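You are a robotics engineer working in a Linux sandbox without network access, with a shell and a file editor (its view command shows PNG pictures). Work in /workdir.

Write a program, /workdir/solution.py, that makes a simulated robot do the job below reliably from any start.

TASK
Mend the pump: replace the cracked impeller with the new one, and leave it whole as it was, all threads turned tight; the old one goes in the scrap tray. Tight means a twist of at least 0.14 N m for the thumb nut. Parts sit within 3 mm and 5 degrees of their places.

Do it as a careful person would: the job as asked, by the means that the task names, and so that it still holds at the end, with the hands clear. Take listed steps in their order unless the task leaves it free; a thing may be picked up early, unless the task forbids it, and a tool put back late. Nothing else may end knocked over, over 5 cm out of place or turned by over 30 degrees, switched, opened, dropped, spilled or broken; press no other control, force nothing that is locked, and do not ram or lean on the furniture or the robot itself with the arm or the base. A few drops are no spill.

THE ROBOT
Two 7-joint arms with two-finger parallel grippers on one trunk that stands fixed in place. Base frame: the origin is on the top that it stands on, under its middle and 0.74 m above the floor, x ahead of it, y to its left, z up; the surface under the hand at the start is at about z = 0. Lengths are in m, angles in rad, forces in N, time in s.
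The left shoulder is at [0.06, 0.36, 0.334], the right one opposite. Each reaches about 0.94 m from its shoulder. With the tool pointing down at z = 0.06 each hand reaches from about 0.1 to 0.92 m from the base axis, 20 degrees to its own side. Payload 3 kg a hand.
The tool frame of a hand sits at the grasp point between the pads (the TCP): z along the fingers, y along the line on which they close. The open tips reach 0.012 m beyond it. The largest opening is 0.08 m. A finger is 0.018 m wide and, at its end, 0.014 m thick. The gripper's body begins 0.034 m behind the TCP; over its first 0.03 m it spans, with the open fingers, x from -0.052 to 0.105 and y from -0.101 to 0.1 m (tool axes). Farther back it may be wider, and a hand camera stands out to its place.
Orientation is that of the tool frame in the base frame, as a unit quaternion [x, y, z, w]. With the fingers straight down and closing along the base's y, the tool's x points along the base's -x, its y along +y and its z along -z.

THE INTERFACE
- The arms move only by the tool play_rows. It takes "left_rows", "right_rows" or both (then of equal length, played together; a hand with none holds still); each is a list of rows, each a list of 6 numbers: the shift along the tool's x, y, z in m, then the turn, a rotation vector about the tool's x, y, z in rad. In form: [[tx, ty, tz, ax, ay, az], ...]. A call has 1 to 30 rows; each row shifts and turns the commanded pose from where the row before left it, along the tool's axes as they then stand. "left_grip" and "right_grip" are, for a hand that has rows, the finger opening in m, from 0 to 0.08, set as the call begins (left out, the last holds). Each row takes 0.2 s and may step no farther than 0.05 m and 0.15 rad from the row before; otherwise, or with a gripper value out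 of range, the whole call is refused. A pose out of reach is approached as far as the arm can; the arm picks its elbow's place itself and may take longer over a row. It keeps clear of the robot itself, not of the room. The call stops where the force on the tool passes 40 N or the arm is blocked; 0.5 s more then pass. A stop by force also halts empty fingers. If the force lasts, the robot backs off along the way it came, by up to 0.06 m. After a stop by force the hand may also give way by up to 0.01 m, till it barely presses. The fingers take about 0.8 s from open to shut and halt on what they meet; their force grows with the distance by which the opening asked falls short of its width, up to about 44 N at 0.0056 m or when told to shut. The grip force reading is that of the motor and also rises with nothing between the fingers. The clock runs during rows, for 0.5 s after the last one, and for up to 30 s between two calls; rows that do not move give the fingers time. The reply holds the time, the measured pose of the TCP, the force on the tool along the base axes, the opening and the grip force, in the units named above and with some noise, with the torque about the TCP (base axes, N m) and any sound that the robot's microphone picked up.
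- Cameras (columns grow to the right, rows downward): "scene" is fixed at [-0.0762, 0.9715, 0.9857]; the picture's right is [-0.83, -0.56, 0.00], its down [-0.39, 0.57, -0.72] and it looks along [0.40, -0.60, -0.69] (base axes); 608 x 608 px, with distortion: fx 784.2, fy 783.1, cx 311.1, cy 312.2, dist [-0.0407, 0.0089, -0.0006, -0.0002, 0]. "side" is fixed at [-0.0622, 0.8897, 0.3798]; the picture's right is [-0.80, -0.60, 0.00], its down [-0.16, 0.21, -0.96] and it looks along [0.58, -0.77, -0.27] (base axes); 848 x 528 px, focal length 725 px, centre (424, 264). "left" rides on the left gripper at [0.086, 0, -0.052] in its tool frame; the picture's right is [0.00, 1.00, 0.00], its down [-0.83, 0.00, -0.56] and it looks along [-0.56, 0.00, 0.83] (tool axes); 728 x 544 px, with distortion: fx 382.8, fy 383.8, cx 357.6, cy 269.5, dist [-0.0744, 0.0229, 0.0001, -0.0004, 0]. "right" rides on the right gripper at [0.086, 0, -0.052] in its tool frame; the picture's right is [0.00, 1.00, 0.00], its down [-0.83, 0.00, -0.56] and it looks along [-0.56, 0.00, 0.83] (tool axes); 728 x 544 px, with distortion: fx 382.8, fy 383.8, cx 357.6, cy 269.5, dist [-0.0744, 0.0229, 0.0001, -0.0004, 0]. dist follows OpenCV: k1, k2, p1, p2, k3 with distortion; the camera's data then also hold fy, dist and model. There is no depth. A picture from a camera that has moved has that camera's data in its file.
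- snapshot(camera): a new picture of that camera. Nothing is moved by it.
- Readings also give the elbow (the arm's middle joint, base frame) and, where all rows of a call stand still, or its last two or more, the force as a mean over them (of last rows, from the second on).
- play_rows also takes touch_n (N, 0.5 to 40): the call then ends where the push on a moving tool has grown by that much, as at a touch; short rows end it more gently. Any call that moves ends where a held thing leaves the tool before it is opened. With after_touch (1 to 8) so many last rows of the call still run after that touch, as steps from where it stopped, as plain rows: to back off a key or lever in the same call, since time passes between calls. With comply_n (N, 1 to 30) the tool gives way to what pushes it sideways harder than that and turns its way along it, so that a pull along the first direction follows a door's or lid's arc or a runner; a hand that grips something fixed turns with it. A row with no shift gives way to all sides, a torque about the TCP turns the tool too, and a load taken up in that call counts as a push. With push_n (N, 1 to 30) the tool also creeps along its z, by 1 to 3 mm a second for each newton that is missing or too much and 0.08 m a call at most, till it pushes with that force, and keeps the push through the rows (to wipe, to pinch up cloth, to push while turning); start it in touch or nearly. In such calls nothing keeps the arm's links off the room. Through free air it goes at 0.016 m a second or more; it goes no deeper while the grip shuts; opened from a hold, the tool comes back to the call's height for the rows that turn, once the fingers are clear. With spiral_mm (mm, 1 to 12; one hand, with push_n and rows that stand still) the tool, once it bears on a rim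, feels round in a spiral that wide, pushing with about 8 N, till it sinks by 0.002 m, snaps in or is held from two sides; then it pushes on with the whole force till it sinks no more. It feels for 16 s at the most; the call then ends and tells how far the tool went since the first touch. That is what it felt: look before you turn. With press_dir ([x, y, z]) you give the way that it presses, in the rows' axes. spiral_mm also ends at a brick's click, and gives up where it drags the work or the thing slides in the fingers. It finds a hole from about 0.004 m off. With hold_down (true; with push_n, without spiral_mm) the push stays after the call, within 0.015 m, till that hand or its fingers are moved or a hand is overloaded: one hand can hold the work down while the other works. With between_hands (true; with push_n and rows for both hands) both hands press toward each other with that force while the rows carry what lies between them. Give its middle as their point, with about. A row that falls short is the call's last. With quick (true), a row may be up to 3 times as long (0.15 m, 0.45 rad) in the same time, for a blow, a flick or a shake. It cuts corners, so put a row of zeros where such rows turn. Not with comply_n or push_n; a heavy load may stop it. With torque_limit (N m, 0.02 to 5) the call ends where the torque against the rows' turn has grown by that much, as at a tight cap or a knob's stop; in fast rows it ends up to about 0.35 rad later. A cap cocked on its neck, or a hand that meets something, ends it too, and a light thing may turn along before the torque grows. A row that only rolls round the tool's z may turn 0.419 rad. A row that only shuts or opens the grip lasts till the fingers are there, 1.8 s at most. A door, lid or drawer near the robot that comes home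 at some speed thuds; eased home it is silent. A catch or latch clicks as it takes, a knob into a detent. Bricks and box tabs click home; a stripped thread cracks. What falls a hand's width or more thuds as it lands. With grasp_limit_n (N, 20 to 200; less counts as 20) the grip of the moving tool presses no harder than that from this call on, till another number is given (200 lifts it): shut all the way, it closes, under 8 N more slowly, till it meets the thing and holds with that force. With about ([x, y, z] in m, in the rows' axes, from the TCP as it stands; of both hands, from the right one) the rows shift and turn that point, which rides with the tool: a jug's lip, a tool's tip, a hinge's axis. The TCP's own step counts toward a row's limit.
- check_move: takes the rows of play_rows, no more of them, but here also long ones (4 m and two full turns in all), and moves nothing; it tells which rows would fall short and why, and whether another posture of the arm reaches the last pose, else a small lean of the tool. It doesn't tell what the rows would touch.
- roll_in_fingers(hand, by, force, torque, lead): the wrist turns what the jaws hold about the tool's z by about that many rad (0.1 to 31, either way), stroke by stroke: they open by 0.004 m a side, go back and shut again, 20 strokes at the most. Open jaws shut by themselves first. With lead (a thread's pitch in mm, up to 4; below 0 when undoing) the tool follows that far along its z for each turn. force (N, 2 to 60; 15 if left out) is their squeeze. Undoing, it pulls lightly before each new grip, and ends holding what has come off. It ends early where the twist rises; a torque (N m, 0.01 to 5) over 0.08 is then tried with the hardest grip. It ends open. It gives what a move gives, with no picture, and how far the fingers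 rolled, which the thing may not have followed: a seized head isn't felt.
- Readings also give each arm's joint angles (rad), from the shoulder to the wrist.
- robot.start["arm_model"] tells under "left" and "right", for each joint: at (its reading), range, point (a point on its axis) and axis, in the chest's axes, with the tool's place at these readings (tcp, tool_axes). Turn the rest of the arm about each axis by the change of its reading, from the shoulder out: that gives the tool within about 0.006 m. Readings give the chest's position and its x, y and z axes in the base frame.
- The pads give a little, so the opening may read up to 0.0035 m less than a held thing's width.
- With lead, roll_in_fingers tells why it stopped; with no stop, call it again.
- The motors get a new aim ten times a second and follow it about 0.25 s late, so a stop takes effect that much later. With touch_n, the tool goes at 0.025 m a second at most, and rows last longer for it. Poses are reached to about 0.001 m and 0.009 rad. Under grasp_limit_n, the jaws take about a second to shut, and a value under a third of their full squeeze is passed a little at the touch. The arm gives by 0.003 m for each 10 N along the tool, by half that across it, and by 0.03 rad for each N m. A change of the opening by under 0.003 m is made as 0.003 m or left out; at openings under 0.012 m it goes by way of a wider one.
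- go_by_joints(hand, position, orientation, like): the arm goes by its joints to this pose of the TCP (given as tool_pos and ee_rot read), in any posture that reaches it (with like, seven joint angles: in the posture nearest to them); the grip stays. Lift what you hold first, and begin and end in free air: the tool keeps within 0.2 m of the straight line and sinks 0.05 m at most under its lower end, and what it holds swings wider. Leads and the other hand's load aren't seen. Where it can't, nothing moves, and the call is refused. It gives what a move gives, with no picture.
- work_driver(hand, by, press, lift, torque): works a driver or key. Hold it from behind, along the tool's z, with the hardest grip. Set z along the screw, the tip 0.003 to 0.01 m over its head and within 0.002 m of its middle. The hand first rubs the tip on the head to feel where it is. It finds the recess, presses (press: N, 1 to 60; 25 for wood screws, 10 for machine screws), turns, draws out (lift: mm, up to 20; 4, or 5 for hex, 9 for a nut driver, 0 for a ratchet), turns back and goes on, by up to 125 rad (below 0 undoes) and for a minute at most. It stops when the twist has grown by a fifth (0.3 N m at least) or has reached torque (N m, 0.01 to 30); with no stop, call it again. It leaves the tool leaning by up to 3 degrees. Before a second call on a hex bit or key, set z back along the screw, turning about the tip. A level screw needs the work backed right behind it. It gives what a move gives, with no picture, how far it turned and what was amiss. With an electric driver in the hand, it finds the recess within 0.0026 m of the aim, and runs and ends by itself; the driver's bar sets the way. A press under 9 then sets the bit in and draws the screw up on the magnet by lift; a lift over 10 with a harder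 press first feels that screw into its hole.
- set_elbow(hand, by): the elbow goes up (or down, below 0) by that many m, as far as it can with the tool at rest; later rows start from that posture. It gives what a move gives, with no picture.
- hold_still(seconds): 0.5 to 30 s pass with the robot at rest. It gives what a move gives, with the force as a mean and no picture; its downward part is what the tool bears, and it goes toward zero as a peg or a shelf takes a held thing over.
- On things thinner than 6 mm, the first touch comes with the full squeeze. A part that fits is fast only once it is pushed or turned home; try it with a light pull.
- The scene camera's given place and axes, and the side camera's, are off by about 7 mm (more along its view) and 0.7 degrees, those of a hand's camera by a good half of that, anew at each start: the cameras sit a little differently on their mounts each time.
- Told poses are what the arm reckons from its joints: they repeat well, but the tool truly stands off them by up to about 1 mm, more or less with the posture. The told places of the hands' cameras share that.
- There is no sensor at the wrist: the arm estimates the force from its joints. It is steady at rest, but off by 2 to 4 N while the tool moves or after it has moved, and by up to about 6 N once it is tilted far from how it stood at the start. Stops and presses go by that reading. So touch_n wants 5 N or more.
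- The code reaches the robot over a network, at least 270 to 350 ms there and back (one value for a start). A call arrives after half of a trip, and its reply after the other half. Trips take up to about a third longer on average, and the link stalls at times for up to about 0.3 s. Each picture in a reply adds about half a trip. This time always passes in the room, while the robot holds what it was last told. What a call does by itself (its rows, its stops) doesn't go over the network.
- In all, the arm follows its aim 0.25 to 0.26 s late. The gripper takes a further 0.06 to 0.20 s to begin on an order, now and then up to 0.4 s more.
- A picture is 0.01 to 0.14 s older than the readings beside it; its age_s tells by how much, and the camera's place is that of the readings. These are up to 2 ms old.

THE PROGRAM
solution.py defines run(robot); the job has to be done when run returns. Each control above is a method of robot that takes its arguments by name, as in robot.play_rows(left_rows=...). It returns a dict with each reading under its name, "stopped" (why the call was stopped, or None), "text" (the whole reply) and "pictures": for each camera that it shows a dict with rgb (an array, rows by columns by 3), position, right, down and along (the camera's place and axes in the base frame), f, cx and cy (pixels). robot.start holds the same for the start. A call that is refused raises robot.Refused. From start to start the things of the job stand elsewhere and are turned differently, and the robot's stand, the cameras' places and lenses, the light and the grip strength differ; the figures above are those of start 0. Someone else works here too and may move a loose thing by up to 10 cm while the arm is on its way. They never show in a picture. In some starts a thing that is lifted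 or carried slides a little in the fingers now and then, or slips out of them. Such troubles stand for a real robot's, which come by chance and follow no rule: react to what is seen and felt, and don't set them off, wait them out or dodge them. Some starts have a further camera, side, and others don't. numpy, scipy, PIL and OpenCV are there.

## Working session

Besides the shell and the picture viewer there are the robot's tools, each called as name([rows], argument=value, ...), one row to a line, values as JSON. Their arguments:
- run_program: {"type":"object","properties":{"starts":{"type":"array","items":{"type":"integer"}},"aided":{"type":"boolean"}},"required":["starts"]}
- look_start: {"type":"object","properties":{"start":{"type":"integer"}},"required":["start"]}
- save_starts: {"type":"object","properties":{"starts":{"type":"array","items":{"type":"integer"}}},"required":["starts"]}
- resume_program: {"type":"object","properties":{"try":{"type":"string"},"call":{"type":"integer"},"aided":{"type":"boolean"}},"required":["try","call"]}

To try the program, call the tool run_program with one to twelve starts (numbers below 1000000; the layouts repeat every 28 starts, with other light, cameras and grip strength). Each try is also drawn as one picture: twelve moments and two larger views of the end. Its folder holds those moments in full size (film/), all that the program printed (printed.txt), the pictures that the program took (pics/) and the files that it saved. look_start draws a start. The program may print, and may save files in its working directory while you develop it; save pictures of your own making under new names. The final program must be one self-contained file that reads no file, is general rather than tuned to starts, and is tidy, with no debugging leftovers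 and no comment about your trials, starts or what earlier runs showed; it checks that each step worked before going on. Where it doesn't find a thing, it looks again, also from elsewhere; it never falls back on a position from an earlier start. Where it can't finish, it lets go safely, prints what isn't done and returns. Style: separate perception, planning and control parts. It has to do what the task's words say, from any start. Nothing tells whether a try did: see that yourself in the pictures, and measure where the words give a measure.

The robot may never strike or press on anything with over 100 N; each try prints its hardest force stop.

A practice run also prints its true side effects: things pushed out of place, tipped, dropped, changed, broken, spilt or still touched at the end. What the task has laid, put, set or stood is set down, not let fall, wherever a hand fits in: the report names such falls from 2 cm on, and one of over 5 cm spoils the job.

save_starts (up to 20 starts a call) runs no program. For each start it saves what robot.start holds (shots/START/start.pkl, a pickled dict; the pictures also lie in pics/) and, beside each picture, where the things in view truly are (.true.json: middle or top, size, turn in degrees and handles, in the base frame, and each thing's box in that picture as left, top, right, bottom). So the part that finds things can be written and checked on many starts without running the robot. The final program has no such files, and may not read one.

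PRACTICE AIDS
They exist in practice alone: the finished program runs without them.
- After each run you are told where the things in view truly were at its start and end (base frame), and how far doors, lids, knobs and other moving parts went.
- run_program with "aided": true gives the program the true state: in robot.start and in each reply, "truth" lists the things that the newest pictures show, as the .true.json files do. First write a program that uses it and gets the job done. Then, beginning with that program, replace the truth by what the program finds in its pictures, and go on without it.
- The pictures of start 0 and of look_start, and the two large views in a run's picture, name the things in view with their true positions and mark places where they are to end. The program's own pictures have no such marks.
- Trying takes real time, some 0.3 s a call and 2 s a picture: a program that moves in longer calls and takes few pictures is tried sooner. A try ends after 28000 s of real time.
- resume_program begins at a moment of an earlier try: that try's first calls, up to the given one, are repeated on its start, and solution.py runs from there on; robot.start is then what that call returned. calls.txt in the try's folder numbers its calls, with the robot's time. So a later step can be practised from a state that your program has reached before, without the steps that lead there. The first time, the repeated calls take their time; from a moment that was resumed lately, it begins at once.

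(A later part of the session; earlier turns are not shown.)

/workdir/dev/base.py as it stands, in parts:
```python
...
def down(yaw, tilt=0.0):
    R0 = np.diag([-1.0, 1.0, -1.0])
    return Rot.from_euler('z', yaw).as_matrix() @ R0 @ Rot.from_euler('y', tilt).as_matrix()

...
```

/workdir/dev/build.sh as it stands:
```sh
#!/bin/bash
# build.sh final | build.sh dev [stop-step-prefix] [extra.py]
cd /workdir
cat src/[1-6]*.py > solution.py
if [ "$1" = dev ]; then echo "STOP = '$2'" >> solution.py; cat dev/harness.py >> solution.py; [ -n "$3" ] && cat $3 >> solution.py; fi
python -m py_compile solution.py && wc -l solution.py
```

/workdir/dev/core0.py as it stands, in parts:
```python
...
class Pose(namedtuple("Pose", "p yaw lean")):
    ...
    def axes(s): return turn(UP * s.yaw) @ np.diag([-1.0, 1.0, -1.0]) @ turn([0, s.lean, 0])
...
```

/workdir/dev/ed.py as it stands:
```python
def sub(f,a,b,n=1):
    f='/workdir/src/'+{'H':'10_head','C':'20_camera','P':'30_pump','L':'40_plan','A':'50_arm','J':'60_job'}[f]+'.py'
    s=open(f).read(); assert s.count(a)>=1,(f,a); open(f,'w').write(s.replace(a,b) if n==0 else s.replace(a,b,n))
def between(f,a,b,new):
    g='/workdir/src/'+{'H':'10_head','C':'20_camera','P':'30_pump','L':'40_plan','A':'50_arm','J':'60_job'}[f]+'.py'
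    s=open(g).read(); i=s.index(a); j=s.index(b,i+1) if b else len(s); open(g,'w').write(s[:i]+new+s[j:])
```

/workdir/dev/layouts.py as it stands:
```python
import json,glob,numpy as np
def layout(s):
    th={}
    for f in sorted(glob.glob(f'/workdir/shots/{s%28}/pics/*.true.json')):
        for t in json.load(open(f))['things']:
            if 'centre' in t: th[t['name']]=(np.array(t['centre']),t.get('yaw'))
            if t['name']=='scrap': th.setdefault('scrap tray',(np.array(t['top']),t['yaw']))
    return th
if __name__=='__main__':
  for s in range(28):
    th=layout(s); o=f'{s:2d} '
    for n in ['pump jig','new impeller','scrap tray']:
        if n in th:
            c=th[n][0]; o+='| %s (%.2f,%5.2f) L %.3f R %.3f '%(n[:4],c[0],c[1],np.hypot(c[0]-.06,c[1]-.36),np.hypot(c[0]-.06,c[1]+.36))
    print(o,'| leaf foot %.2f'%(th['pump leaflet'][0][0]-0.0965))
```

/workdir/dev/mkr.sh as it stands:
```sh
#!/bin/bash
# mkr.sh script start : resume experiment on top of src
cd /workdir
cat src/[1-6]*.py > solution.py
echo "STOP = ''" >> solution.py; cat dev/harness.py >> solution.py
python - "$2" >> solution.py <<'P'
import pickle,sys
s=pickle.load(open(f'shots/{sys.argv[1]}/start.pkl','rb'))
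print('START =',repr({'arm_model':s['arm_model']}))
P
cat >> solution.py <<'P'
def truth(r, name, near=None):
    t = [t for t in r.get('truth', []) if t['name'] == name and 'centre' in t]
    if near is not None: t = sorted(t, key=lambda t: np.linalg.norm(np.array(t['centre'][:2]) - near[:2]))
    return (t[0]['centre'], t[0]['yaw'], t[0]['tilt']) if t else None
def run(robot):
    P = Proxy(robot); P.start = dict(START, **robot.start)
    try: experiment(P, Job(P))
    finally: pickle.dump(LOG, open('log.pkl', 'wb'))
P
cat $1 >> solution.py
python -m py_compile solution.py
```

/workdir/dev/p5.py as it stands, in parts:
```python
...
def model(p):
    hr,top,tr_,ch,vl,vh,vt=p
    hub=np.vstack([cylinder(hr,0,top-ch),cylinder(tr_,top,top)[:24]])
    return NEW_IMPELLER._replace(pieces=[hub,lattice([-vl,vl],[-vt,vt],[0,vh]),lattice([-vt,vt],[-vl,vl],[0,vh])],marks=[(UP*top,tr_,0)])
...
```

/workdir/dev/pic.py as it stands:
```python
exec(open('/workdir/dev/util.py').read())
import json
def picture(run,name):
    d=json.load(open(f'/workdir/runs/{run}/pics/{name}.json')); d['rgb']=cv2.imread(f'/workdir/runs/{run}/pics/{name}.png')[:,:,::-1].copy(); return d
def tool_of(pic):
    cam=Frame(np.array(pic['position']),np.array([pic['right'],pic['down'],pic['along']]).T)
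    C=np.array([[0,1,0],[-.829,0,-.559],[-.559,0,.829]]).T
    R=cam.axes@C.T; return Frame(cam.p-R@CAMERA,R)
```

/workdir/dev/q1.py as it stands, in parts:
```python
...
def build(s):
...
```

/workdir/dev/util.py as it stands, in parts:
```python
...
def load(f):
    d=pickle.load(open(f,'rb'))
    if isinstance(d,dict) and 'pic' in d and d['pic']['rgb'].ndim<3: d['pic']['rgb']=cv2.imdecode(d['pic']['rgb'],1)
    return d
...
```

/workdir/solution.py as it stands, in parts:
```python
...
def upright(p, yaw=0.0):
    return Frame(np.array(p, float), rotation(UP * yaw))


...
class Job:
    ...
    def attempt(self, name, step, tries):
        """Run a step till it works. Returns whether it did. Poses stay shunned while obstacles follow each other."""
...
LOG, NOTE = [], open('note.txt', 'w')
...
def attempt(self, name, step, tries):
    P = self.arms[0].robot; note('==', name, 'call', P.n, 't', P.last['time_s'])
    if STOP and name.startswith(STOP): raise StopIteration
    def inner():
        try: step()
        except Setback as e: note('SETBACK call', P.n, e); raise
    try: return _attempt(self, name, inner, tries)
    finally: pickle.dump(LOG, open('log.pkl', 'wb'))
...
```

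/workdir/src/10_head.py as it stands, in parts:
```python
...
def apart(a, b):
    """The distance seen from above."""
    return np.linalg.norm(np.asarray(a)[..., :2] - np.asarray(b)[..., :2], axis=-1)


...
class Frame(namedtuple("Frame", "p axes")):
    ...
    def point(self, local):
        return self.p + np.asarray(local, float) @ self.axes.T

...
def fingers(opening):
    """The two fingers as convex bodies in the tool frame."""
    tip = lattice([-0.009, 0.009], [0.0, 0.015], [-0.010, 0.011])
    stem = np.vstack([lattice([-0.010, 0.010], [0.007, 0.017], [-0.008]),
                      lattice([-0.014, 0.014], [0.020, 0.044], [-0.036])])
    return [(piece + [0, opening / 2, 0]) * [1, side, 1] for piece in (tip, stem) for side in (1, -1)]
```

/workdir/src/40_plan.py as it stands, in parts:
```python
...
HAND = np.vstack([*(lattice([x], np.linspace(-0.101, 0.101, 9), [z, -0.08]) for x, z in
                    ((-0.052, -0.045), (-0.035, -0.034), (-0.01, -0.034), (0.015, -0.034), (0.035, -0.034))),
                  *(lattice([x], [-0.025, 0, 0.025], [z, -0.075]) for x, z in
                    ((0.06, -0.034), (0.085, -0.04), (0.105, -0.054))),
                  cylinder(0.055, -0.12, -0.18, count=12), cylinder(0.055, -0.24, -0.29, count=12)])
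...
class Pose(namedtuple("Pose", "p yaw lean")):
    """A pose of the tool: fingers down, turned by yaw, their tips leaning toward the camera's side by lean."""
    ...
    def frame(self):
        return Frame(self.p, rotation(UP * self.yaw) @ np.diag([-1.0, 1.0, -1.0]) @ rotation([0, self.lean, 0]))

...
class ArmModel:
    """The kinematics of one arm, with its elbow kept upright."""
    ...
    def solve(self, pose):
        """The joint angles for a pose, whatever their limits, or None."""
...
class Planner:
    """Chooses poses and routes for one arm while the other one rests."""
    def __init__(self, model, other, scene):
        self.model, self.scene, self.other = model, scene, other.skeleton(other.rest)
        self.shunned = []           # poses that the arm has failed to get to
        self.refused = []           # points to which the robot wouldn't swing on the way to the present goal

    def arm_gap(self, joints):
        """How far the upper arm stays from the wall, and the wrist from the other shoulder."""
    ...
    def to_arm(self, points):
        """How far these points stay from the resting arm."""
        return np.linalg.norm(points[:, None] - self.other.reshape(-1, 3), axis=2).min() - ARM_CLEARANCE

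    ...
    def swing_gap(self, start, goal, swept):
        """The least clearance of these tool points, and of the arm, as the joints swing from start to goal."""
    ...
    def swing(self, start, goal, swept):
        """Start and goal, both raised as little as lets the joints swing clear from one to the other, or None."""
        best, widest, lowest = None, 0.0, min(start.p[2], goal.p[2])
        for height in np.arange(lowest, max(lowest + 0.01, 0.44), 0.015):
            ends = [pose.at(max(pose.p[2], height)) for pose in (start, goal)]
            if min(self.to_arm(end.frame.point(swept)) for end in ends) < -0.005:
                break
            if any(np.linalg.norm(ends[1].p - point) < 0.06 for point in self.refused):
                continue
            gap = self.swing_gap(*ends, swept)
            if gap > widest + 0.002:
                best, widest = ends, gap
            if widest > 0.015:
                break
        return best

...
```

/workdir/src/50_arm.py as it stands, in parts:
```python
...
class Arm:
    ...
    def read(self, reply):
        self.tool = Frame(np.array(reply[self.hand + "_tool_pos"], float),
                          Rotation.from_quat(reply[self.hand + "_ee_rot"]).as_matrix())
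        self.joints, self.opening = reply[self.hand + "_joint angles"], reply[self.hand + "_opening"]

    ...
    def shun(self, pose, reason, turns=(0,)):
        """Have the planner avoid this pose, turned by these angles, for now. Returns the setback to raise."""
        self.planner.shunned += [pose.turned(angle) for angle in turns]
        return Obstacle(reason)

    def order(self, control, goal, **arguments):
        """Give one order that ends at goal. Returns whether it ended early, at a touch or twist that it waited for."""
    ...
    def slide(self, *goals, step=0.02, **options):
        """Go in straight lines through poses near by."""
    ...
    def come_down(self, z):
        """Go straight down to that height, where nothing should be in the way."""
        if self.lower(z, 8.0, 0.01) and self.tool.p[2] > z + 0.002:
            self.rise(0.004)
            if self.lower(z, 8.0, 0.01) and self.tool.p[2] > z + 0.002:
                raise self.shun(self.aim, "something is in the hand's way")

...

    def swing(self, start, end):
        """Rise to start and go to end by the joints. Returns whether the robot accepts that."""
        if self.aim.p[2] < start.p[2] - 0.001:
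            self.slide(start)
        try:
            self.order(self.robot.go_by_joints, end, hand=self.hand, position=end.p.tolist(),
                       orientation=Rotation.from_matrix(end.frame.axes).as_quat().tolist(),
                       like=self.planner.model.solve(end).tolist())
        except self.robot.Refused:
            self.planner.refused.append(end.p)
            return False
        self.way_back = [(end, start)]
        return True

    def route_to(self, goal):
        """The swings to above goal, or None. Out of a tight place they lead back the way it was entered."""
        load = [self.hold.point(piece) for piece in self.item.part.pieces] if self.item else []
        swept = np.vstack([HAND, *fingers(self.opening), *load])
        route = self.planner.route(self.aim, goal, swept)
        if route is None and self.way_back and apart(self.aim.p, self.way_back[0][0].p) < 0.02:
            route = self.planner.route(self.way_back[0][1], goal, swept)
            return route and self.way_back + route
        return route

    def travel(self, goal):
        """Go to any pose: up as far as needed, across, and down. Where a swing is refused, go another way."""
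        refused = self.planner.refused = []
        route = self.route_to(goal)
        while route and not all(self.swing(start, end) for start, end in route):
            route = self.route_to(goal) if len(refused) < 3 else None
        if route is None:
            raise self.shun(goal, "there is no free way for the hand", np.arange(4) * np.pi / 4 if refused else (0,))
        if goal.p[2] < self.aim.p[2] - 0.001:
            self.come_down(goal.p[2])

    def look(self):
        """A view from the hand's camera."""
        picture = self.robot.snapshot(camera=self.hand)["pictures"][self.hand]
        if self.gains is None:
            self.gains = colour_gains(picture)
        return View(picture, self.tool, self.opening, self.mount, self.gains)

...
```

```bash
cd /workdir; dev/build.sh final; diff old/solution_038.py solution.py | grep -c '^[<>]'; awk 'length>120' solution.py | wc -l; grep -c -E "harness|Proxy|pickle|truth|open\(" solution.py; cp solution.py old/solution_050.py; cp -r src old/src_050
```

```text
1705 solution.py
9
0
0
```

run_program(starts=[318,319,320,321,322,323], aided=false)

```text
start 318: the program ran to its end; ended at 1405 s after 605 calls; force stops 0; side effects: none; picture: runs/050_start318/film.png
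truly, at the start (base frame, m): pump jig middle [0.228, -0.005, 0.047], turned -114.0 degrees; pump housing middle [0.234, -0.016, 0.081], turned -114.0 degrees; new impeller middle [0.352, 0.34, 0.015], turned -107.0 degrees; thumb nut middle [0.27, -0.024, 0.091], turned -114.0 degrees; thumb nut middle [0.223, 0.041, 0.091], turned -114.0 degrees; thumb nut middle [0.191, -0.032, 0.091], turned -114.0 degrees; cracked impeller middle [0.228, -0.005, 0.068], turned -114.0 degrees; scrap top [0.293, -0.235, 0.004], turned -79.0 degrees; pump leaflet middle [0.561, -0.006, 0.133], turned -90.0 degrees; spares tray middle [0.351, 0.303, 0.01], turned -107.0 degrees
truly, at the end (base frame, m): pump jig middle [0.226, -0.003, 0.047], turned -116.0 degrees; pump housing middle [0.231, -0.014, 0.081], turned -116.0 degrees; new impeller middle [0.226, -0.003, 0.068], turned -113.0 degrees; thumb nut middle [0.267, -0.023, 0.091], turned -72.0 degrees; thumb nut middle [0.223, 0.043, 0.091], turned -76.0 degrees; thumb nut middle [0.188, -0.028, 0.091], turned 66.0 degrees; cracked impeller middle [0.289, -0.239, 0.015], turned 175.0 degrees; scrap top [0.293, -0.236, 0.004], turned -79.0 degrees; yellow t-shirt middle [0.325, 0.564, 0.035], its own corners (two of the hem, then the upper outer ends) [[0.33, 0.644, 0.002], [0.348, 0.568, 0.001], [0.227, 0.547, 0.001], [0.398, 0.624, 0.003]], the middle of its top edge [0.272, 0.472, 0.002], 17% lying open
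The pump is mended.

start 319: the program ran to its end; ended at 1488 s after 619 calls; force stops 0; side effects: none; picture: runs/050_start319/film.png
truly, at the start (base frame, m): pump jig middle [0.196, 0.07, 0.047], turned -104.0 degrees; pump housing middle [0.204, 0.06, 0.081], turned -104.0 degrees; new impeller middle [0.278, 0.419, 0.015], turned -84.0 degrees; thumb nut middle [0.241, 0.059, 0.091], turned -104.0 degrees; thumb nut middle [0.184, 0.114, 0.091], turned -104.0 degrees; thumb nut middle [0.164, 0.037, 0.091], turned -104.0 degrees; cracked impeller middle [0.196, 0.07, 0.068], turned -104.0 degrees; scrap top [0.327, -0.19, 0.004], turned -53.0 degrees; pump leaflet middle [0.498, 0.136, 0.133], turned -92.0 degrees; scrap tray middle [0.327, -0.19, 0.01], turned -53.0 degrees; spares tray middle [0.292, 0.385, 0.01], turned -84.0 degrees; yellow t-shirt middle [0.275, 0.614, 0.035], its own corners (two of the hem, then the upper outer ends) [[0.279, 0.694, 0.002], [0.298, 0.619, 0.001], [0.176, 0.597, 0.001], [0.348, 0.674, 0.003]], the middle of its top edge [0.222, 0.522, 0.002], 17% lying open
truly, at the end (base frame, m): pump jig middle [0.193, 0.065, 0.047], turned -105.0 degrees; pump housing middle [0.2, 0.055, 0.081], turned -104.0 degrees; new impeller middle [0.193, 0.065, 0.068], turned -6.0 degrees; thumb nut middle [0.237, 0.053, 0.091], turned 76.0 degrees; thumb nut middle [0.18, 0.109, 0.091], turned 170.0 degrees; thumb nut middle [0.16, 0.032, 0.091], turned 132.0 degrees; cracked impeller middle [0.327, -0.19, 0.015], turned -121.0 degrees; scrap top [0.327, -0.19, 0.004], turned -53.0 degrees; yellow t-shirt middle [0.275, 0.614, 0.035], its own corners (two of the hem, then the upper outer ends) [[0.279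, 0.694, 0.002], [0.298, 0.619, 0.001], [0.176, 0.597, 0.001], [0.348, 0.674, 0.003]], the middle of its top edge [0.222, 0.522, 0.002], 17% lying open
The pump is mended.

start 320: the program ran to its end; ended at 1508 s after 621 calls; force stops 0; side effects: none; picture: runs/050_start320/film.png
truly, at the start (base frame, m): pump jig middle [0.188, 0.019, 0.047], turned -125.0 degrees; pump housing middle [0.192, 0.007, 0.081], turned -125.0 degrees; new impeller middle [0.286, 0.321, 0.015], turned -115.0 degrees; thumb nut middle [0.226, -0.007, 0.091], turned -125.0 degrees; thumb nut middle [0.192, 0.065, 0.091], turned -125.0 degrees; thumb nut middle [0.147, 0.0, 0.091], turned -125.0 degrees; cracked impeller middle [0.188, 0.019, 0.068], turned -125.0 degrees; scrap top [0.269, -0.274, 0.004], turned -112.0 degrees; pump leaflet middle [0.5, 0.053, 0.133], turned -89.0 degrees; spares tray middle [0.28, 0.285, 0.01], turned -115.0 degrees; yellow t-shirt middle [0.275, 0.514, 0.035], its own corners (two of the hem, then the upper outer ends) [[0.28, 0.594, 0.002], [0.298, 0.518, 0.001], [0.177, 0.497, 0.001], [0.348, 0.574, 0.003]], the middle of its top edge [0.222, 0.422, 0.002], 17% lying open; scrap tray middle [0.269, -0.274, 0.01], turned -112.0 degrees
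truly, at the end (base frame, m): pump jig middle [0.189, 0.016, 0.047], turned -124.0 degrees; pump housing middle [0.192, 0.004, 0.081], turned -124.0 degrees; new impeller middle [0.189, 0.016, 0.068], turned -86.0 degrees; thumb nut middle [0.227, -0.009, 0.091], turned -121.0 degrees; thumb nut middle [0.192, 0.062, 0.091], turned -76.0 degrees; thumb nut middle [0.148, -0.004, 0.091], turned -73.0 degrees; cracked impeller middle [0.265, -0.274, 0.015], turned -105.0 degrees; scrap top [0.269, -0.275, 0.004], turned -112.0 degrees; yellow t-shirt middle [0.275, 0.514, 0.035], its own corners (two of the hem, then the upper outer ends) [[0.28, 0.594, 0.002], [0.298, 0.518, 0.001], [0.177, 0.497, 0.001], [0.348, 0.574, 0.003]], the middle of its top edge [0.222, 0.422, 0.002], 17% lying open
screw on thumb nut 1: out of reach
The pump is mended.

start 321: the program ran to its end; ended at 1398 s after 597 calls; force stops 0; side effects: none; picture: runs/050_start321/film.png
truly, at the start (base frame, m): pump jig middle [0.201, -0.009, 0.047], turned -67.0 degrees; pump housing middle [0.213, -0.013, 0.081], turned -67.0 degrees; new impeller middle [0.384, 0.218, 0.015], turned -92.0 degrees; thumb nut middle [0.244, 0.009, 0.091], turned -67.0 degrees; thumb nut middle [0.165, 0.018, 0.091], turned -67.0 degrees; thumb nut middle [0.196, -0.055, 0.091], turned -67.0 degrees; cracked impeller middle [0.201, -0.009, 0.068], turned -67.0 degrees; scrap top [0.399, -0.288, 0.004], turned -105.0 degrees; pump leaflet middle [0.612, -0.069, 0.133], turned -85.0 degrees; scrap tray middle [0.399, -0.288, 0.01], turned -105.0 degrees; spares tray middle [0.392, 0.183, 0.01], turned -92.0 degrees
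truly, at the end (base frame, m): pump jig middle [0.203, -0.004, 0.047], turned -66.0 degrees; pump housing middle [0.215, -0.007, 0.081], turned -66.0 degrees; new impeller middle [0.203, -0.004, 0.068], turned -92.0 degrees; thumb nut middle [0.245, 0.014, 0.091], turned 154.0 degrees; thumb nut middle [0.166, 0.023, 0.091], turned -23.0 degrees; thumb nut middle [0.197, -0.05, 0.091], turned -34.0 degrees; cracked impeller middle [0.401, -0.297, 0.015], turned -38.0 degrees; scrap top [0.399, -0.288, 0.004], turned -105.0 degrees
The pump is mended.

start 322: the program ran to its end; ended at 1509 s after 633 calls; force stops 0; side effects: none; picture: runs/050_start322/film.png
truly, at the start (base frame, m): pump jig middle [0.214, 0.11, 0.047], turned -84.0 degrees; pump housing middle [0.224, 0.103, 0.081], turned -84.0 degrees; new impeller middle [0.279, 0.399, 0.015], turned -118.0 degrees; thumb nut middle [0.26, 0.115, 0.091], turned -84.0 degrees; thumb nut middle [0.187, 0.147, 0.091], turned -84.0 degrees; thumb nut middle [0.195, 0.068, 0.091], turned -84.0 degrees; scrap top [0.3, -0.154, 0.004], turned -75.0 degrees; pump leaflet middle [0.495, -0.002, 0.133], turned -92.0 degrees; yellow t-shirt middle [0.275, 0.614, 0.035], its own corners (two of the hem, then the upper outer ends) [[0.279, 0.694, 0.002], [0.298, 0.619, 0.001], [0.176, 0.597, 0.001], [0.348, 0.674, 0.003]], the middle of its top edge [0.222, 0.522, 0.002], 17% lying open; spares tray middle [0.272, 0.364, 0.01], turned -118.0 degrees
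truly, at the end (base frame, m): pump jig middle [0.213, 0.109, 0.047], turned -84.0 degrees; pump housing middle [0.224, 0.102, 0.081], turned -84.0 degrees; new impeller middle [0.213, 0.109, 0.068], turned 37.0 degrees; thumb nut middle [0.259, 0.113, 0.091], turned -38.0 degrees; thumb nut middle [0.186, 0.146, 0.091], turned -70.0 degrees; thumb nut middle [0.194, 0.067, 0.091], turned -44.0 degrees; cracked impeller middle [0.3, -0.153, 0.015], turned -114.0 degrees; scrap top [0.3, -0.154, 0.004], turned -75.0 degrees; spares tray middle [0.272, 0.364, 0.01], turned -118.0 degrees; pump leaflet middle [0.495, -0.002, 0.133], turned -92.0 degrees; yellow t-shirt middle [0.275, 0.614, 0.035], its own corners (two of the hem, then the upper outer ends) [[0.279, 0.694, 0.002], [0.298, 0.619, 0.001], [0.176, 0.597, 0.001], [0.348, 0.674, 0.003]], the middle of its top edge [0.222, 0.522, 0.002], 17% lying open; scrap tray middle [0.3, -0.154, 0.01], turned -75.0 degrees
draw the hands clear: out of reach
draw the hands clear: out of reach
draw the hands clear: out of reach
draw the hands clear: out of reach
draw the hands clear: out of reach
draw the hands clear: out of reach
draw the hands clear: out of reach
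draw the hands clear: out of reach
draw the hands clear: out of reach
draw the hands clear: out of reach
draw the hands clear: out of reach
draw the hands clear: out of reach
draw the hands clear: out of reach
draw the hands clear: out of reach
Not done: draw the hands clear

start 323: the program ran to its end; ended at 1471 s after 620 calls; force stops 0; side effects: none; picture: runs/050_start323/film.png
truly, at the start (base frame, m): pump jig middle [0.213, 0.069, 0.047], turned -60.0 degrees; pump housing middle [0.225, 0.067, 0.081], turned -60.0 degrees; new impeller middle [0.346, 0.325, 0.015], turned -99.0 degrees; thumb nut middle [0.252, 0.092, 0.091], turned -60.0 degrees; thumb nut middle [0.173, 0.092, 0.091], turned -60.0 degrees; thumb nut middle [0.212, 0.023, 0.091], turned -60.0 degrees; cracked impeller middle [0.213, 0.069, 0.068], turned -60.0 degrees; scrap top [0.321, -0.224, 0.004], turned -59.0 degrees; pump leaflet middle [0.549, 0.062, 0.133], turned -89.0 degrees; yellow t-shirt middle [0.325, 0.564, 0.035], its own corners (two of the hem, then the upper outer ends) [[0.33, 0.644, 0.002], [0.348, 0.568, 0.001], [0.227, 0.547, 0.001], [0.398, 0.624, 0.003]], the middle of its top edge [0.272, 0.472, 0.002], 17% lying open; scrap tray middle [0.321, -0.224, 0.01], turned -59.0 degrees; spares tray middle [0.35, 0.288, 0.01], turned -99.0 degrees
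truly, at the end (base frame, m): pump jig middle [0.207, 0.066, 0.047], turned -61.0 degrees; pump housing middle [0.219, 0.063, 0.081], turned -61.0 degrees; new impeller middle [0.207, 0.066, 0.068], turned -97.0 degrees; thumb nut middle [0.247, 0.088, 0.091], turned 133.0 degrees; thumb nut middle [0.167, 0.089, 0.091], turned 15.0 degrees; thumb nut middle [0.206, 0.02, 0.091], turned -143.0 degrees; cracked impeller middle [0.323, -0.223, 0.015], turned -107.0 degrees; scrap top [0.321, -0.224, 0.004], turned -59.0 degrees; yellow t-shirt middle [0.325, 0.564, 0.035], its own corners (two of the hem, then the upper outer ends) [[0.33, 0.644, 0.002], [0.348, 0.568, 0.001], [0.227, 0.547, 0.001], [0.398, 0.624, 0.003]], the middle of its top edge [0.272, 0.472, 0.002], 17% lying open
fit the new impeller: the new impeller has been moved
screw on thumb nut 2: the thumb nut has been moved
The pump is mended.
```

View /workdir/runs/050_start322/film.png

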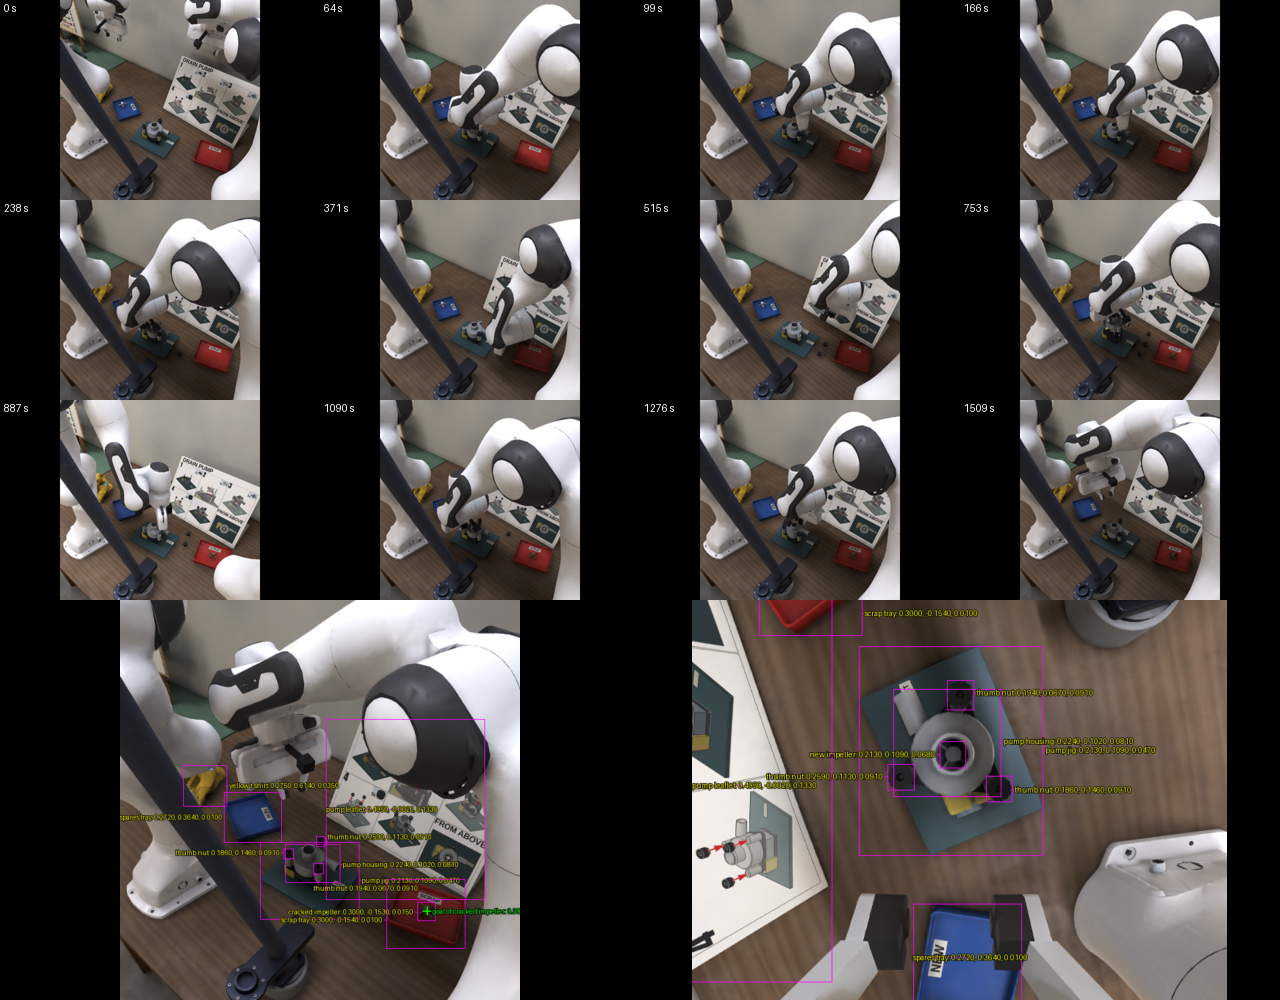

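```bash
cd /workdir; tail -n 24 runs/050_start322/calls.txt | tr '\n' ';'; echo; ls runs/050_start322/pics | grep png | tail -n 3; python - <<'E'
exec(open('dev/pic.py').read())
import glob
for f in sorted(glob.glob('runs/050_start322/pics/*.png')):
    n=f.split('/')[-1][:-4]
    if n[:3]=='000': continue
    t=tool_of(picture('050_start322',n)); print(n,np.round(t.p,3),'lean %.2f yaw %.2f'%(np.arctan2(t.axes[2,0],-t.axes[2,2]),np.arctan2(-t.axes[0,1],t.axes[1,1])))
E
```

```text
610 1467.8 s play_rows;611 1470.2 s play_rows;612 1473.1 s play_rows;613 1475.7 s play_rows;614 1478.3 s play_rows;615 1480.4 s play_rows;616 1482.1 s play_rows;617 1483.8 s play_rows;618 1486.2 s go_by_joints;619 1486.5 s snapshot;620 1488.9 s play_rows;621 1490.4 s play_rows;622 1492.0 s play_rows;623 1493.5 s play_rows;624 1495.0 s play_rows;625 1496.6 s play_rows;626 1498.2 s play_rows;627 1499.7 s play_rows;628 1501.3 s play_rows;629 1502.8 s play_rows;630 1504.4 s play_rows;631 1505.9 s play_rows;632 1507.4 s play_rows;633 1508.9 s play_rows;
640_right.png
661_right.png
680_right.png
003_left [0.37 0.2  0.33] lean 0.54 yaw 0.00
004_right [ 0.37  -0.199  0.33 ] lean 0.55 yaw -0.00
009_left [0.246 0.061 0.212] lean 0.45 yaw -1.01
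011_left [0.253 0.096 0.142] lean -0.01 yaw -0.22
014_left [0.201 0.067 0.142] lean -0.00 yaw -1.93
016_left [0.213 0.105 0.183] lean -0.25 yaw 2.76
024_right [0.23  0.162 0.212] lean 0.45 yaw 1.26
026_right [0.251 0.127 0.142] lean -0.01 yaw 0.45
029_right [0.193 0.143 0.142] lean -0.01 yaw 2.15
031_right [0.182 0.086 0.142] lean -0.00 yaw -2.53
036_right [0.26  0.117 0.135] lean -0.01 yaw 0.11
108_right [ 0.218 -0.031  0.055] lean -0.01 yaw 1.52
112_right [ 0.217 -0.031  0.051] lean -0.01 yaw 1.52
118_right [0.187 0.149 0.135] lean -0.01 yaw 2.21
181_right [ 0.277 -0.02   0.055] lean -0.01 yaw 1.79
186_right [ 0.277 -0.021  0.051] lean -0.01 yaw 1.79
190_right [0.195 0.07  0.135] lean -0.01 yaw 1.16
251_right [ 0.337 -0.001  0.055] lean -0.00 yaw 0.13
255_right [ 0.337 -0.001  0.05 ] lean -0.00 yaw 0.13
259_right [0.214 0.111 0.14 ] lean -0.01 yaw 1.25
269_right [0.347 0.219 0.086] lean -0.01 yaw -0.07
273_right [0.347 0.219 0.082] lean -0.01 yaw -0.07
277_right [0.214 0.111 0.14 ] lean -0.01 yaw 1.26
286_right [ 0.301 -0.152  0.07 ] lean -0.01 yaw 0.71
290_right [ 0.3   -0.152  0.065] lean -0.01 yaw 0.71
291_right [ 0.3   -0.152  0.065] lean -0.01 yaw 0.71
296_left [0.333 0.365 0.152] lean 0.44 yaw 0.02
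298_left [0.363 0.414 0.112] lean 0.45 yaw 0.18
301_left [0.282 0.394 0.071] lean 0.70 yaw -1.00
310_left [ 0.142 -0.056  0.068] lean 0.69 yaw -0.60
314_left [ 0.143 -0.055  0.062] lean 0.70 yaw -0.60
320_left [ 0.136 -0.053  0.065] lean 0.14 yaw 2.93
327_left [0.215 0.109 0.134] lean 0.14 yaw -1.02
336_left [0.214 0.109 0.116] lean 0.14 yaw -1.02
343_right [0.346 0.221 0.086] lean -0.00 yaw -0.06
350_right [0.214 0.11  0.157] lean -0.00 yaw 1.26
359_right [0.214 0.11  0.135] lean -0.01 yaw 1.26
366_left [ 0.217 -0.03   0.055] lean -0.00 yaw 1.56
374_left [0.259 0.115 0.135] lean -0.01 yaw 0.10
434_right [ 0.277 -0.021  0.054] lean -0.01 yaw 2.18
442_right [0.186 0.148 0.135] lean -0.00 yaw 2.20
501_right [0.336 0.    0.055] lean -0.01 yaw 0.13
508_right [0.196 0.07  0.135] lean -0.01 yaw 1.16
564_right [0.259 0.118 0.135] lean -0.01 yaw 0.12
583_right [0.186 0.148 0.135] lean -0.01 yaw 2.20
601_right [0.195 0.069 0.136] lean -0.01 yaw 1.15
618_right [0.259 0.116 0.135] lean -0.01 yaw 0.09
640_right [0.187 0.148 0.135] lean -0.01 yaw 2.20
661_right [0.195 0.069 0.135] lean -0.01 yaw 1.15
680_right [0.231 0.164 0.212] lean 0.44 yaw 1.25
```

```bash
cd /workdir; cat dev/f1.py | head -40; cat dev/util.py | head -40
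```

```text
# kinematic dry run of the whole job
exec(open('/workdir/dev/q1.py').read().split("if __name__")[0])
import types,traceback
def dry(s,seed=0,verbose=False):
    sc0,_=build(s); st=load(f'/workdir/shots/{s}/start.pkl'); rng=np.random.default_rng(seed*100+s)
    robot=types.SimpleNamespace(start=st,Refused=KeyError,play_rows='rows',go_by_joints='joints')
    job=Job(robot); sc=job.scene; ev=[]
    def order(self,control,goal,**a):
        q=self.planner.model.solve(goal)
        if q is not None and self.planner.model.forward(q)[1][2,1]<-.495: ev.append('!WALL')
        if q is None or (q<self.planner.model.limits[:,0]).any() or (q>self.planner.model.limits[:,1]).any(): ev.append('!LIMIT %s %s'%(self.hand[0],goal.p))
        self.aim=goal; self.tool=self.command=goal.frame; self.report='snap'
        g=a.get(self.hand+'_grip')
        if g is not None: self.opening=g or NUT.width
        return 'torque_limit' in a
    def clasp(self,item): part=item.part; self.opening=part.width; ev.append('%s%s%s'%(part.name[0],self.hand[0].upper(),'%.2f'%self.aim.lean if abs(self.aim.lean)>.01 else '')) if part is not NUT else 0
    def lower(self,z,force=6.,step=0):
        caller=traceback.extract_stack()[-2].name
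        if caller=='set_down': self.slide(self.aim.at(z+.012)); return True
        if caller in('fit_impeller','fit_housing'): self.slide(self.aim.at(z+(.015 if caller=='fit_impeller' else .008))); return True
        self.slide(self.aim.at(z)); return False
    Arm.order,Arm.clasp,Arm.lower=order,clasp,lower
    Arm.look=lambda self:types.SimpleNamespace(hide=lambda *a:0,camera=self.tool)
    Arm.holds_fast=lambda self:self.item is not None
    G=globals()
    G['search_pump']=lambda *a:sc.pump or sc0.pump
    G['search_leaflet']=lambda *a:sc0.leaflet
    G['search_tray']=lambda v,c,*a:sc.trays.get(c) or sc0.trays[c]
    G['search_cloth']=lambda *a:sc0.cloth
    G['bare_table']=lambda *a:sc0.table
    G['calibrate']=lambda v,p,d:(Fit(p,1),np.zeros(6))
    G['refine_pump']=lambda v,p,c:p
    G['refine_held']=lambda v,p,h:h
    G['shows_ground']=G['shows_part']=lambda *a:True
    def find_part(v,part,near,within,floor):
        it=min((i for i in sc.items if i.part is part),key=lambda i:apart(i.place.p,near) if i.place else 9)
        if it.fitted: return sc.pump.carry(it.seat)
        if it is sc.new and not it.__dict__.get('seen'): it.seen=True; return sc0.new.place
        return upright(at_height(near,floor(near)),it.place.yaw)
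    G['find_part']=find_part
import pickle,glob,time,sys
for f in sorted(glob.glob('/workdir/src/[1-6]*.py')): exec(open(f).read())
np.set_printoptions(precision=4,suppress=True,linewidth=200)
def load(f):
    d=pickle.load(open(f,'rb'))
    if isinstance(d,dict) and 'pic' in d and d['pic']['rgb'].ndim<3: d['pic']['rgb']=cv2.imdecode(d['pic']['rgb'],1)
    return d
def mk(d,mount=None,gains=None):
    if isinstance(d,str): d=load(d)
    return View(d['pic'],Frame(d['p'],d['R']),d['opening'],d.get('mount',np.zeros(6)) if mount is None else mount,d.get('gains',np.ones(3)) if gains is None else gains)
def tr(d,name):
    return [(t['centre'],t['yaw'],t['tilt']) for t in d['truth'] or [] if t['name']==name and 'centre' in t]
def draw(view,P,k=2,col=(0,255,0),gamma=0.7,around=None,half=110):
    im=cv2.resize(np.uint8(255*(np.clip(view.rgb,0,255)/255)**gamma),None,fx=k,fy=k,interpolation=cv2.INTER_CUBIC)
    for u in view.project(np.vstack(P)): cv2.circle(im,tuple(int(a) for a in np.round((u+0.5)*k-0.5)),1,col,-1)
    if around is not None:
        u=np.clip(view.project(around).astype(int),half,[728-half,544-half]); im=im[k*(u[1]-half):k*(u[1]+half),k*(u[0]-half):k*(u[0]+half)]
    return im[::-1,::-1]
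def pts(outline,frame,view): return [frame.point(e.points) for e in outline(frame,view)]
def save(im): cv2.imwrite('/workdir/pics/a.png',np.ascontiguousarray(im[:,:,::-1]))
def sheet(ims,nc):
    ims=list(ims)
    while len(ims)%nc: ims.append(ims[0]*0)
    save(np.vstack([np.hstack(ims[i:i+nc]) for i in range(0,len(ims),nc)]))
```

```bash
cd /workdir; python - <<'E' && dev/build.sh final && diff old/solution_050.py solution.py; awk 'length>120' solution.py | wc -l
exec(open('dev/ed.py').read())
sub('L','''        self.refused = []           # points to which the robot wouldn't swing on the way to the present goal
''','''        self.refused = []           # points to which the robot wouldn't swing on the way to the present goal
        self.ceilings = []          # points from which the tool couldn't rise on that way
''')
sub('L','''            if min(self.to_arm(end.frame.point(swept)) for end in ends) < -0.005:
                break
''','''            capped = any(apart(start.p, point) < 0.02 and ends[0].p[2] > point[2] + 0.001 for point in self.ceilings)
            if capped or min(self.to_arm(end.frame.point(swept)) for end in ends) < -0.005:
                break
''')
between('A','    def swing(self, start, end):','    def route_to(self, goal):','''    def swing(self, start, end):
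        """Rise to start and go to end by the joints. Returns whether the robot does both."""
        try:
            if self.aim.p[2] < start.p[2] - 0.001:
                self.slide(start)
        except Obstacle:
            self.planner.ceilings.append(self.aim.p)
            return False
        try:
            self.order(self.robot.go_by_joints, end, hand=self.hand, position=end.p.tolist(),
                       orientation=Rotation.from_matrix(end.frame.axes).as_quat().tolist(),
                       like=self.planner.model.solve(end).tolist())
        except self.robot.Refused:
            self.planner.refused.append(end.p)
            return False
        self.way_back = [(end, start)]
        return True

''')
between('A','    def travel(self, goal):','    def look(self):','''    def travel(self, goal):
        """Go to any pose: up as far as needed, across, and down. Where the robot won't, go another way."""
        planner = self.planner
        planner.refused, planner.ceilings = [], []
        route = self.route_to(goal)
        while route and not all(self.swing(start, end) for start, end in route):
            route = self.route_to(goal) if len(planner.refused + planner.ceilings) < 3 else None
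        if route is None:
            turns = np.arange(4) * np.pi / 4 if planner.refused else (0,)
            raise self.shun(goal, "there is no free way for the hand", turns)
        if goal.p[2] < self.aim.p[2] - 0.001:
            self.come_down(goal.p[2])

''')
E
cat > /tmp/c1.py <<'E'
exec(open('/workdir/dev/q1.py').read().split("if __name__")[0])
sc,_=build(14); st=load('/workdir/shots/14/start.pkl')
L,R=ArmModel(st,'left'),ArmModel(st,'right'); pl=Planner(R,L,sc)
swept=np.vstack([HAND,*fingers(0.028)])
def show(r): return r and [(np.round(a.p,3).tolist(),np.round(b.p,3).tolist(),round(pl.swing_gap(a,b,swept),3)) for a,b in r]
for z in (0.212,0.23,0.26,0.29):
    s=Pose(np.array([0.231,0.164,z]),1.25,0.45)
    pl.ceilings=[]; print(z,'free',show(pl.route(s,R.rest,swept)))
    pl.ceilings=[s.p]; print(z,'capped',show(pl.route(s,R.rest,swept)))
E
python /tmp/c1.py
```

```text
1713 solution.py
865a866
>         self.ceilings = []          # points from which the tool couldn't rise on that way
984c985,986
<             if min(self.to_arm(end.frame.point(swept)) for end in ends) < -0.005:
---
>             capped = any(apart(start.p, point) < 0.02 and ends[0].p[2] > point[2] + 0.001 for point in self.ceilings)
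>             if capped or min(self.to_arm(end.frame.point(swept)) for end in ends) < -0.005:
1136,1138c1138,1144
<         """Rise to start and go to end by the joints. Returns whether the robot accepts that."""
<         if self.aim.p[2] < start.p[2] - 0.001:
<             self.slide(start)
---
>         """Rise to start and go to end by the joints. Returns whether the robot does both."""
>         try:
>             if self.aim.p[2] < start.p[2] - 0.001:
>                 self.slide(start)
>         except Obstacle:
>             self.planner.ceilings.append(self.aim.p)
>             return False
1160,1161c1166,1168
<         """Go to any pose: up as far as needed, across, and down. Where a swing is refused, go another way."""
<         refused = self.planner.refused = []
---
>         """Go to any pose: up as far as needed, across, and down. Where the robot won't, go another way."""
>         planner = self.planner
>         planner.refused, planner.ceilings = [], []
1164c1171
<             route = self.route_to(goal) if len(refused) < 3 else None
---
>             route = self.route_to(goal) if len(planner.refused + planner.ceilings) < 3 else None
1166c1173,1174
<             raise self.shun(goal, "there is no free way for the hand", np.arange(4) * np.pi / 4 if refused else (0,))
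---
>             turns = np.arange(4) * np.pi / 4 if planner.refused else (0,)
>             raise self.shun(goal, "there is no free way for the hand", turns)
0
0.212 free [([0.231, 0.164, 0.347], [0.45, -0.35, 0.66], np.float64(0.016))]
0.212 capped [([0.231, 0.164, 0.212], [0.45, -0.35, 0.66], np.float64(0.007))]
0.23 free [([0.231, 0.164, 0.35], [0.45, -0.35, 0.66], np.float64(0.017))]
0.23 capped [([0.231, 0.164, 0.23], [0.45, -0.35, 0.66], np.float64(0.01))]
0.26 free [([0.231, 0.164, 0.35], [0.45, -0.35, 0.66], np.float64(0.017))]
0.26 capped [([0.231, 0.164, 0.26], [0.45, -0.35, 0.66], np.float64(0.006))]
0.29 free [([0.231, 0.164, 0.35], [0.45, -0.35, 0.66], np.float64(0.017))]
0.29 capped None
```

```bash
cd /workdir; python - <<'E'
exec(open('/workdir/dev/q1.py').read().split("if __name__")[0])
sc,_=build(14)
def fr(f): return 'upright(%r, %r)'%(np.round(f.p,4).tolist(),round(float(f.yaw),4))
open('/workdir/dev/stuck.py','w').write(f'''
def experiment(P, job):
    sc = job.scene
    sc.pump, sc.leaflet = {fr(sc.pump)}, {fr(sc.leaflet)}
    sc.trays = dict(blue={fr(sc.trays["blue"])}, red={fr(sc.trays["red"])})
    arm = job.arms[1]
    arm.way_back = [(arm.aim, Pose(np.array([0.195, 0.069, 0.15]), 1.15, 0.0))]
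    print('done', job.attempt('draw the hands clear', job.clear_hands, 3))
    for e in LOG: print(e['name'], e['r']['right_tool_pos'], e['r']['right_contact_force'], [l for l in e['r']['text'].split('\\n') if 'reach' in l])
''')
E
cat dev/stuck.py; dev/mkr.sh dev/stuck.py 14; wc -l solution.py
```

```text
def experiment(P, job):
    sc = job.scene
    sc.pump, sc.leaflet = upright([0.214, 0.11, 0.0], -1.4661), upright([0.3986, 0.0014, 0.0], -0.0349)
    sc.trays = dict(blue=upright([0.272, 0.364, 0.0], -2.0595), red=upright([0.3, -0.154, 0.0], -1.309))
    arm = job.arms[1]
    arm.way_back = [(arm.aim, Pose(np.array([0.195, 0.069, 0.15]), 1.15, 0.0))]
    print('done', job.attempt('draw the hands clear', job.clear_hands, 3))
    for e in LOG: print(e['name'], e['r']['right_tool_pos'], e['r']['right_contact_force'], [l for l in e['r']['text'].split('\n') if 'reach' in l])
1788 solution.py
```

resume_program(try="050_start322", call=619, aided=false)

```text
start 322: the program ran to its end; ended at 1492 s after 2 calls; force stops 0; side effects: none; picture: runs/051_start322/film.png
truly, at the start (base frame, m): pump jig middle [0.214, 0.11, 0.047], turned -84.0 degrees; pump housing middle [0.224, 0.103, 0.081], turned -84.0 degrees; new impeller middle [0.279, 0.399, 0.015], turned -118.0 degrees; thumb nut middle [0.26, 0.115, 0.091], turned -84.0 degrees; thumb nut middle [0.187, 0.147, 0.091], turned -84.0 degrees; thumb nut middle [0.195, 0.068, 0.091], turned -84.0 degrees; scrap top [0.3, -0.154, 0.004], turned -75.0 degrees; pump leaflet middle [0.495, -0.002, 0.133], turned -92.0 degrees; yellow t-shirt middle [0.275, 0.614, 0.035], its own corners (two of the hem, then the upper outer ends) [[0.279, 0.694, 0.002], [0.298, 0.619, 0.001],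 [0.176, 0.597, 0.001], [0.348, 0.674, 0.003]], the middle of its top edge [0.222, 0.522, 0.002], 17% lying open; spares tray middle [0.272, 0.364, 0.01], turned -118.0 degrees
truly, at the end (base frame, m): pump jig middle [0.213, 0.109, 0.047], turned -84.0 degrees; pump housing middle [0.224, 0.102, 0.081], turned -84.0 degrees; new impeller middle [0.213, 0.109, 0.068], turned 37.0 degrees; thumb nut middle [0.259, 0.113, 0.091], turned -38.0 degrees; thumb nut middle [0.186, 0.146, 0.091], turned -70.0 degrees; thumb nut middle [0.194, 0.067, 0.091], turned -44.0 degrees; cracked impeller middle [0.3, -0.153, 0.015], turned -114.0 degrees; scrap top [0.3, -0.154, 0.004], turned -75.0 degrees; yellow t-shirt middle [0.275, 0.614, 0.035], its own corners (two of the hem, then the upper outer ends) [[0.279, 0.694, 0.002], [0.298, 0.619, 0.001], [0.176, 0.597, 0.001], [0.348, 0.674, 0.003]], the middle of its top edge [0.222, 0.522, 0.002], 17% lying open
done True
play_rows [0.2321, 0.1627, 0.2447] [0.9, -0.4, -0.1] ['right hand out of reach, approached as far as the arm can: row 2 (row 2: the arm would meet the other arm; short by 0.006 m and 0.0 rad)']
go_by_joints [0.45, -0.3504, 0.6601] [-0.3, -0.3, -0.1] []
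```

```bash
cd /workdir && cat dev/build.sh && dev/build.sh final && wc -l solution.py && grep -nE 'harness|Proxy|pickle|truth|open\(' solution.py; awk 'length>120' solution.py | wc -l; python3 -c "import ast;ast.parse(open('solution.py').read());print('ok')"; cp solution.py old/solution_052.py; rm -rf old/src_052; cp -r src old/src_052; ls src
```

```text
#!/bin/bash
# build.sh final | build.sh dev [stop-step-prefix] [extra.py]
cd /workdir
cat src/[1-6]*.py > solution.py
if [ "$1" = dev ]; then echo "STOP = '$2'" >> solution.py; cat dev/harness.py >> solution.py; [ -n "$3" ] && cat $3 >> solution.py; fi
python -m py_compile solution.py && wc -l solution.py
1713 solution.py
1713 solution.py
0
ok
10_head.py
20_camera.py
30_pump.py
40_plan.py
50_arm.py
60_job.py
```

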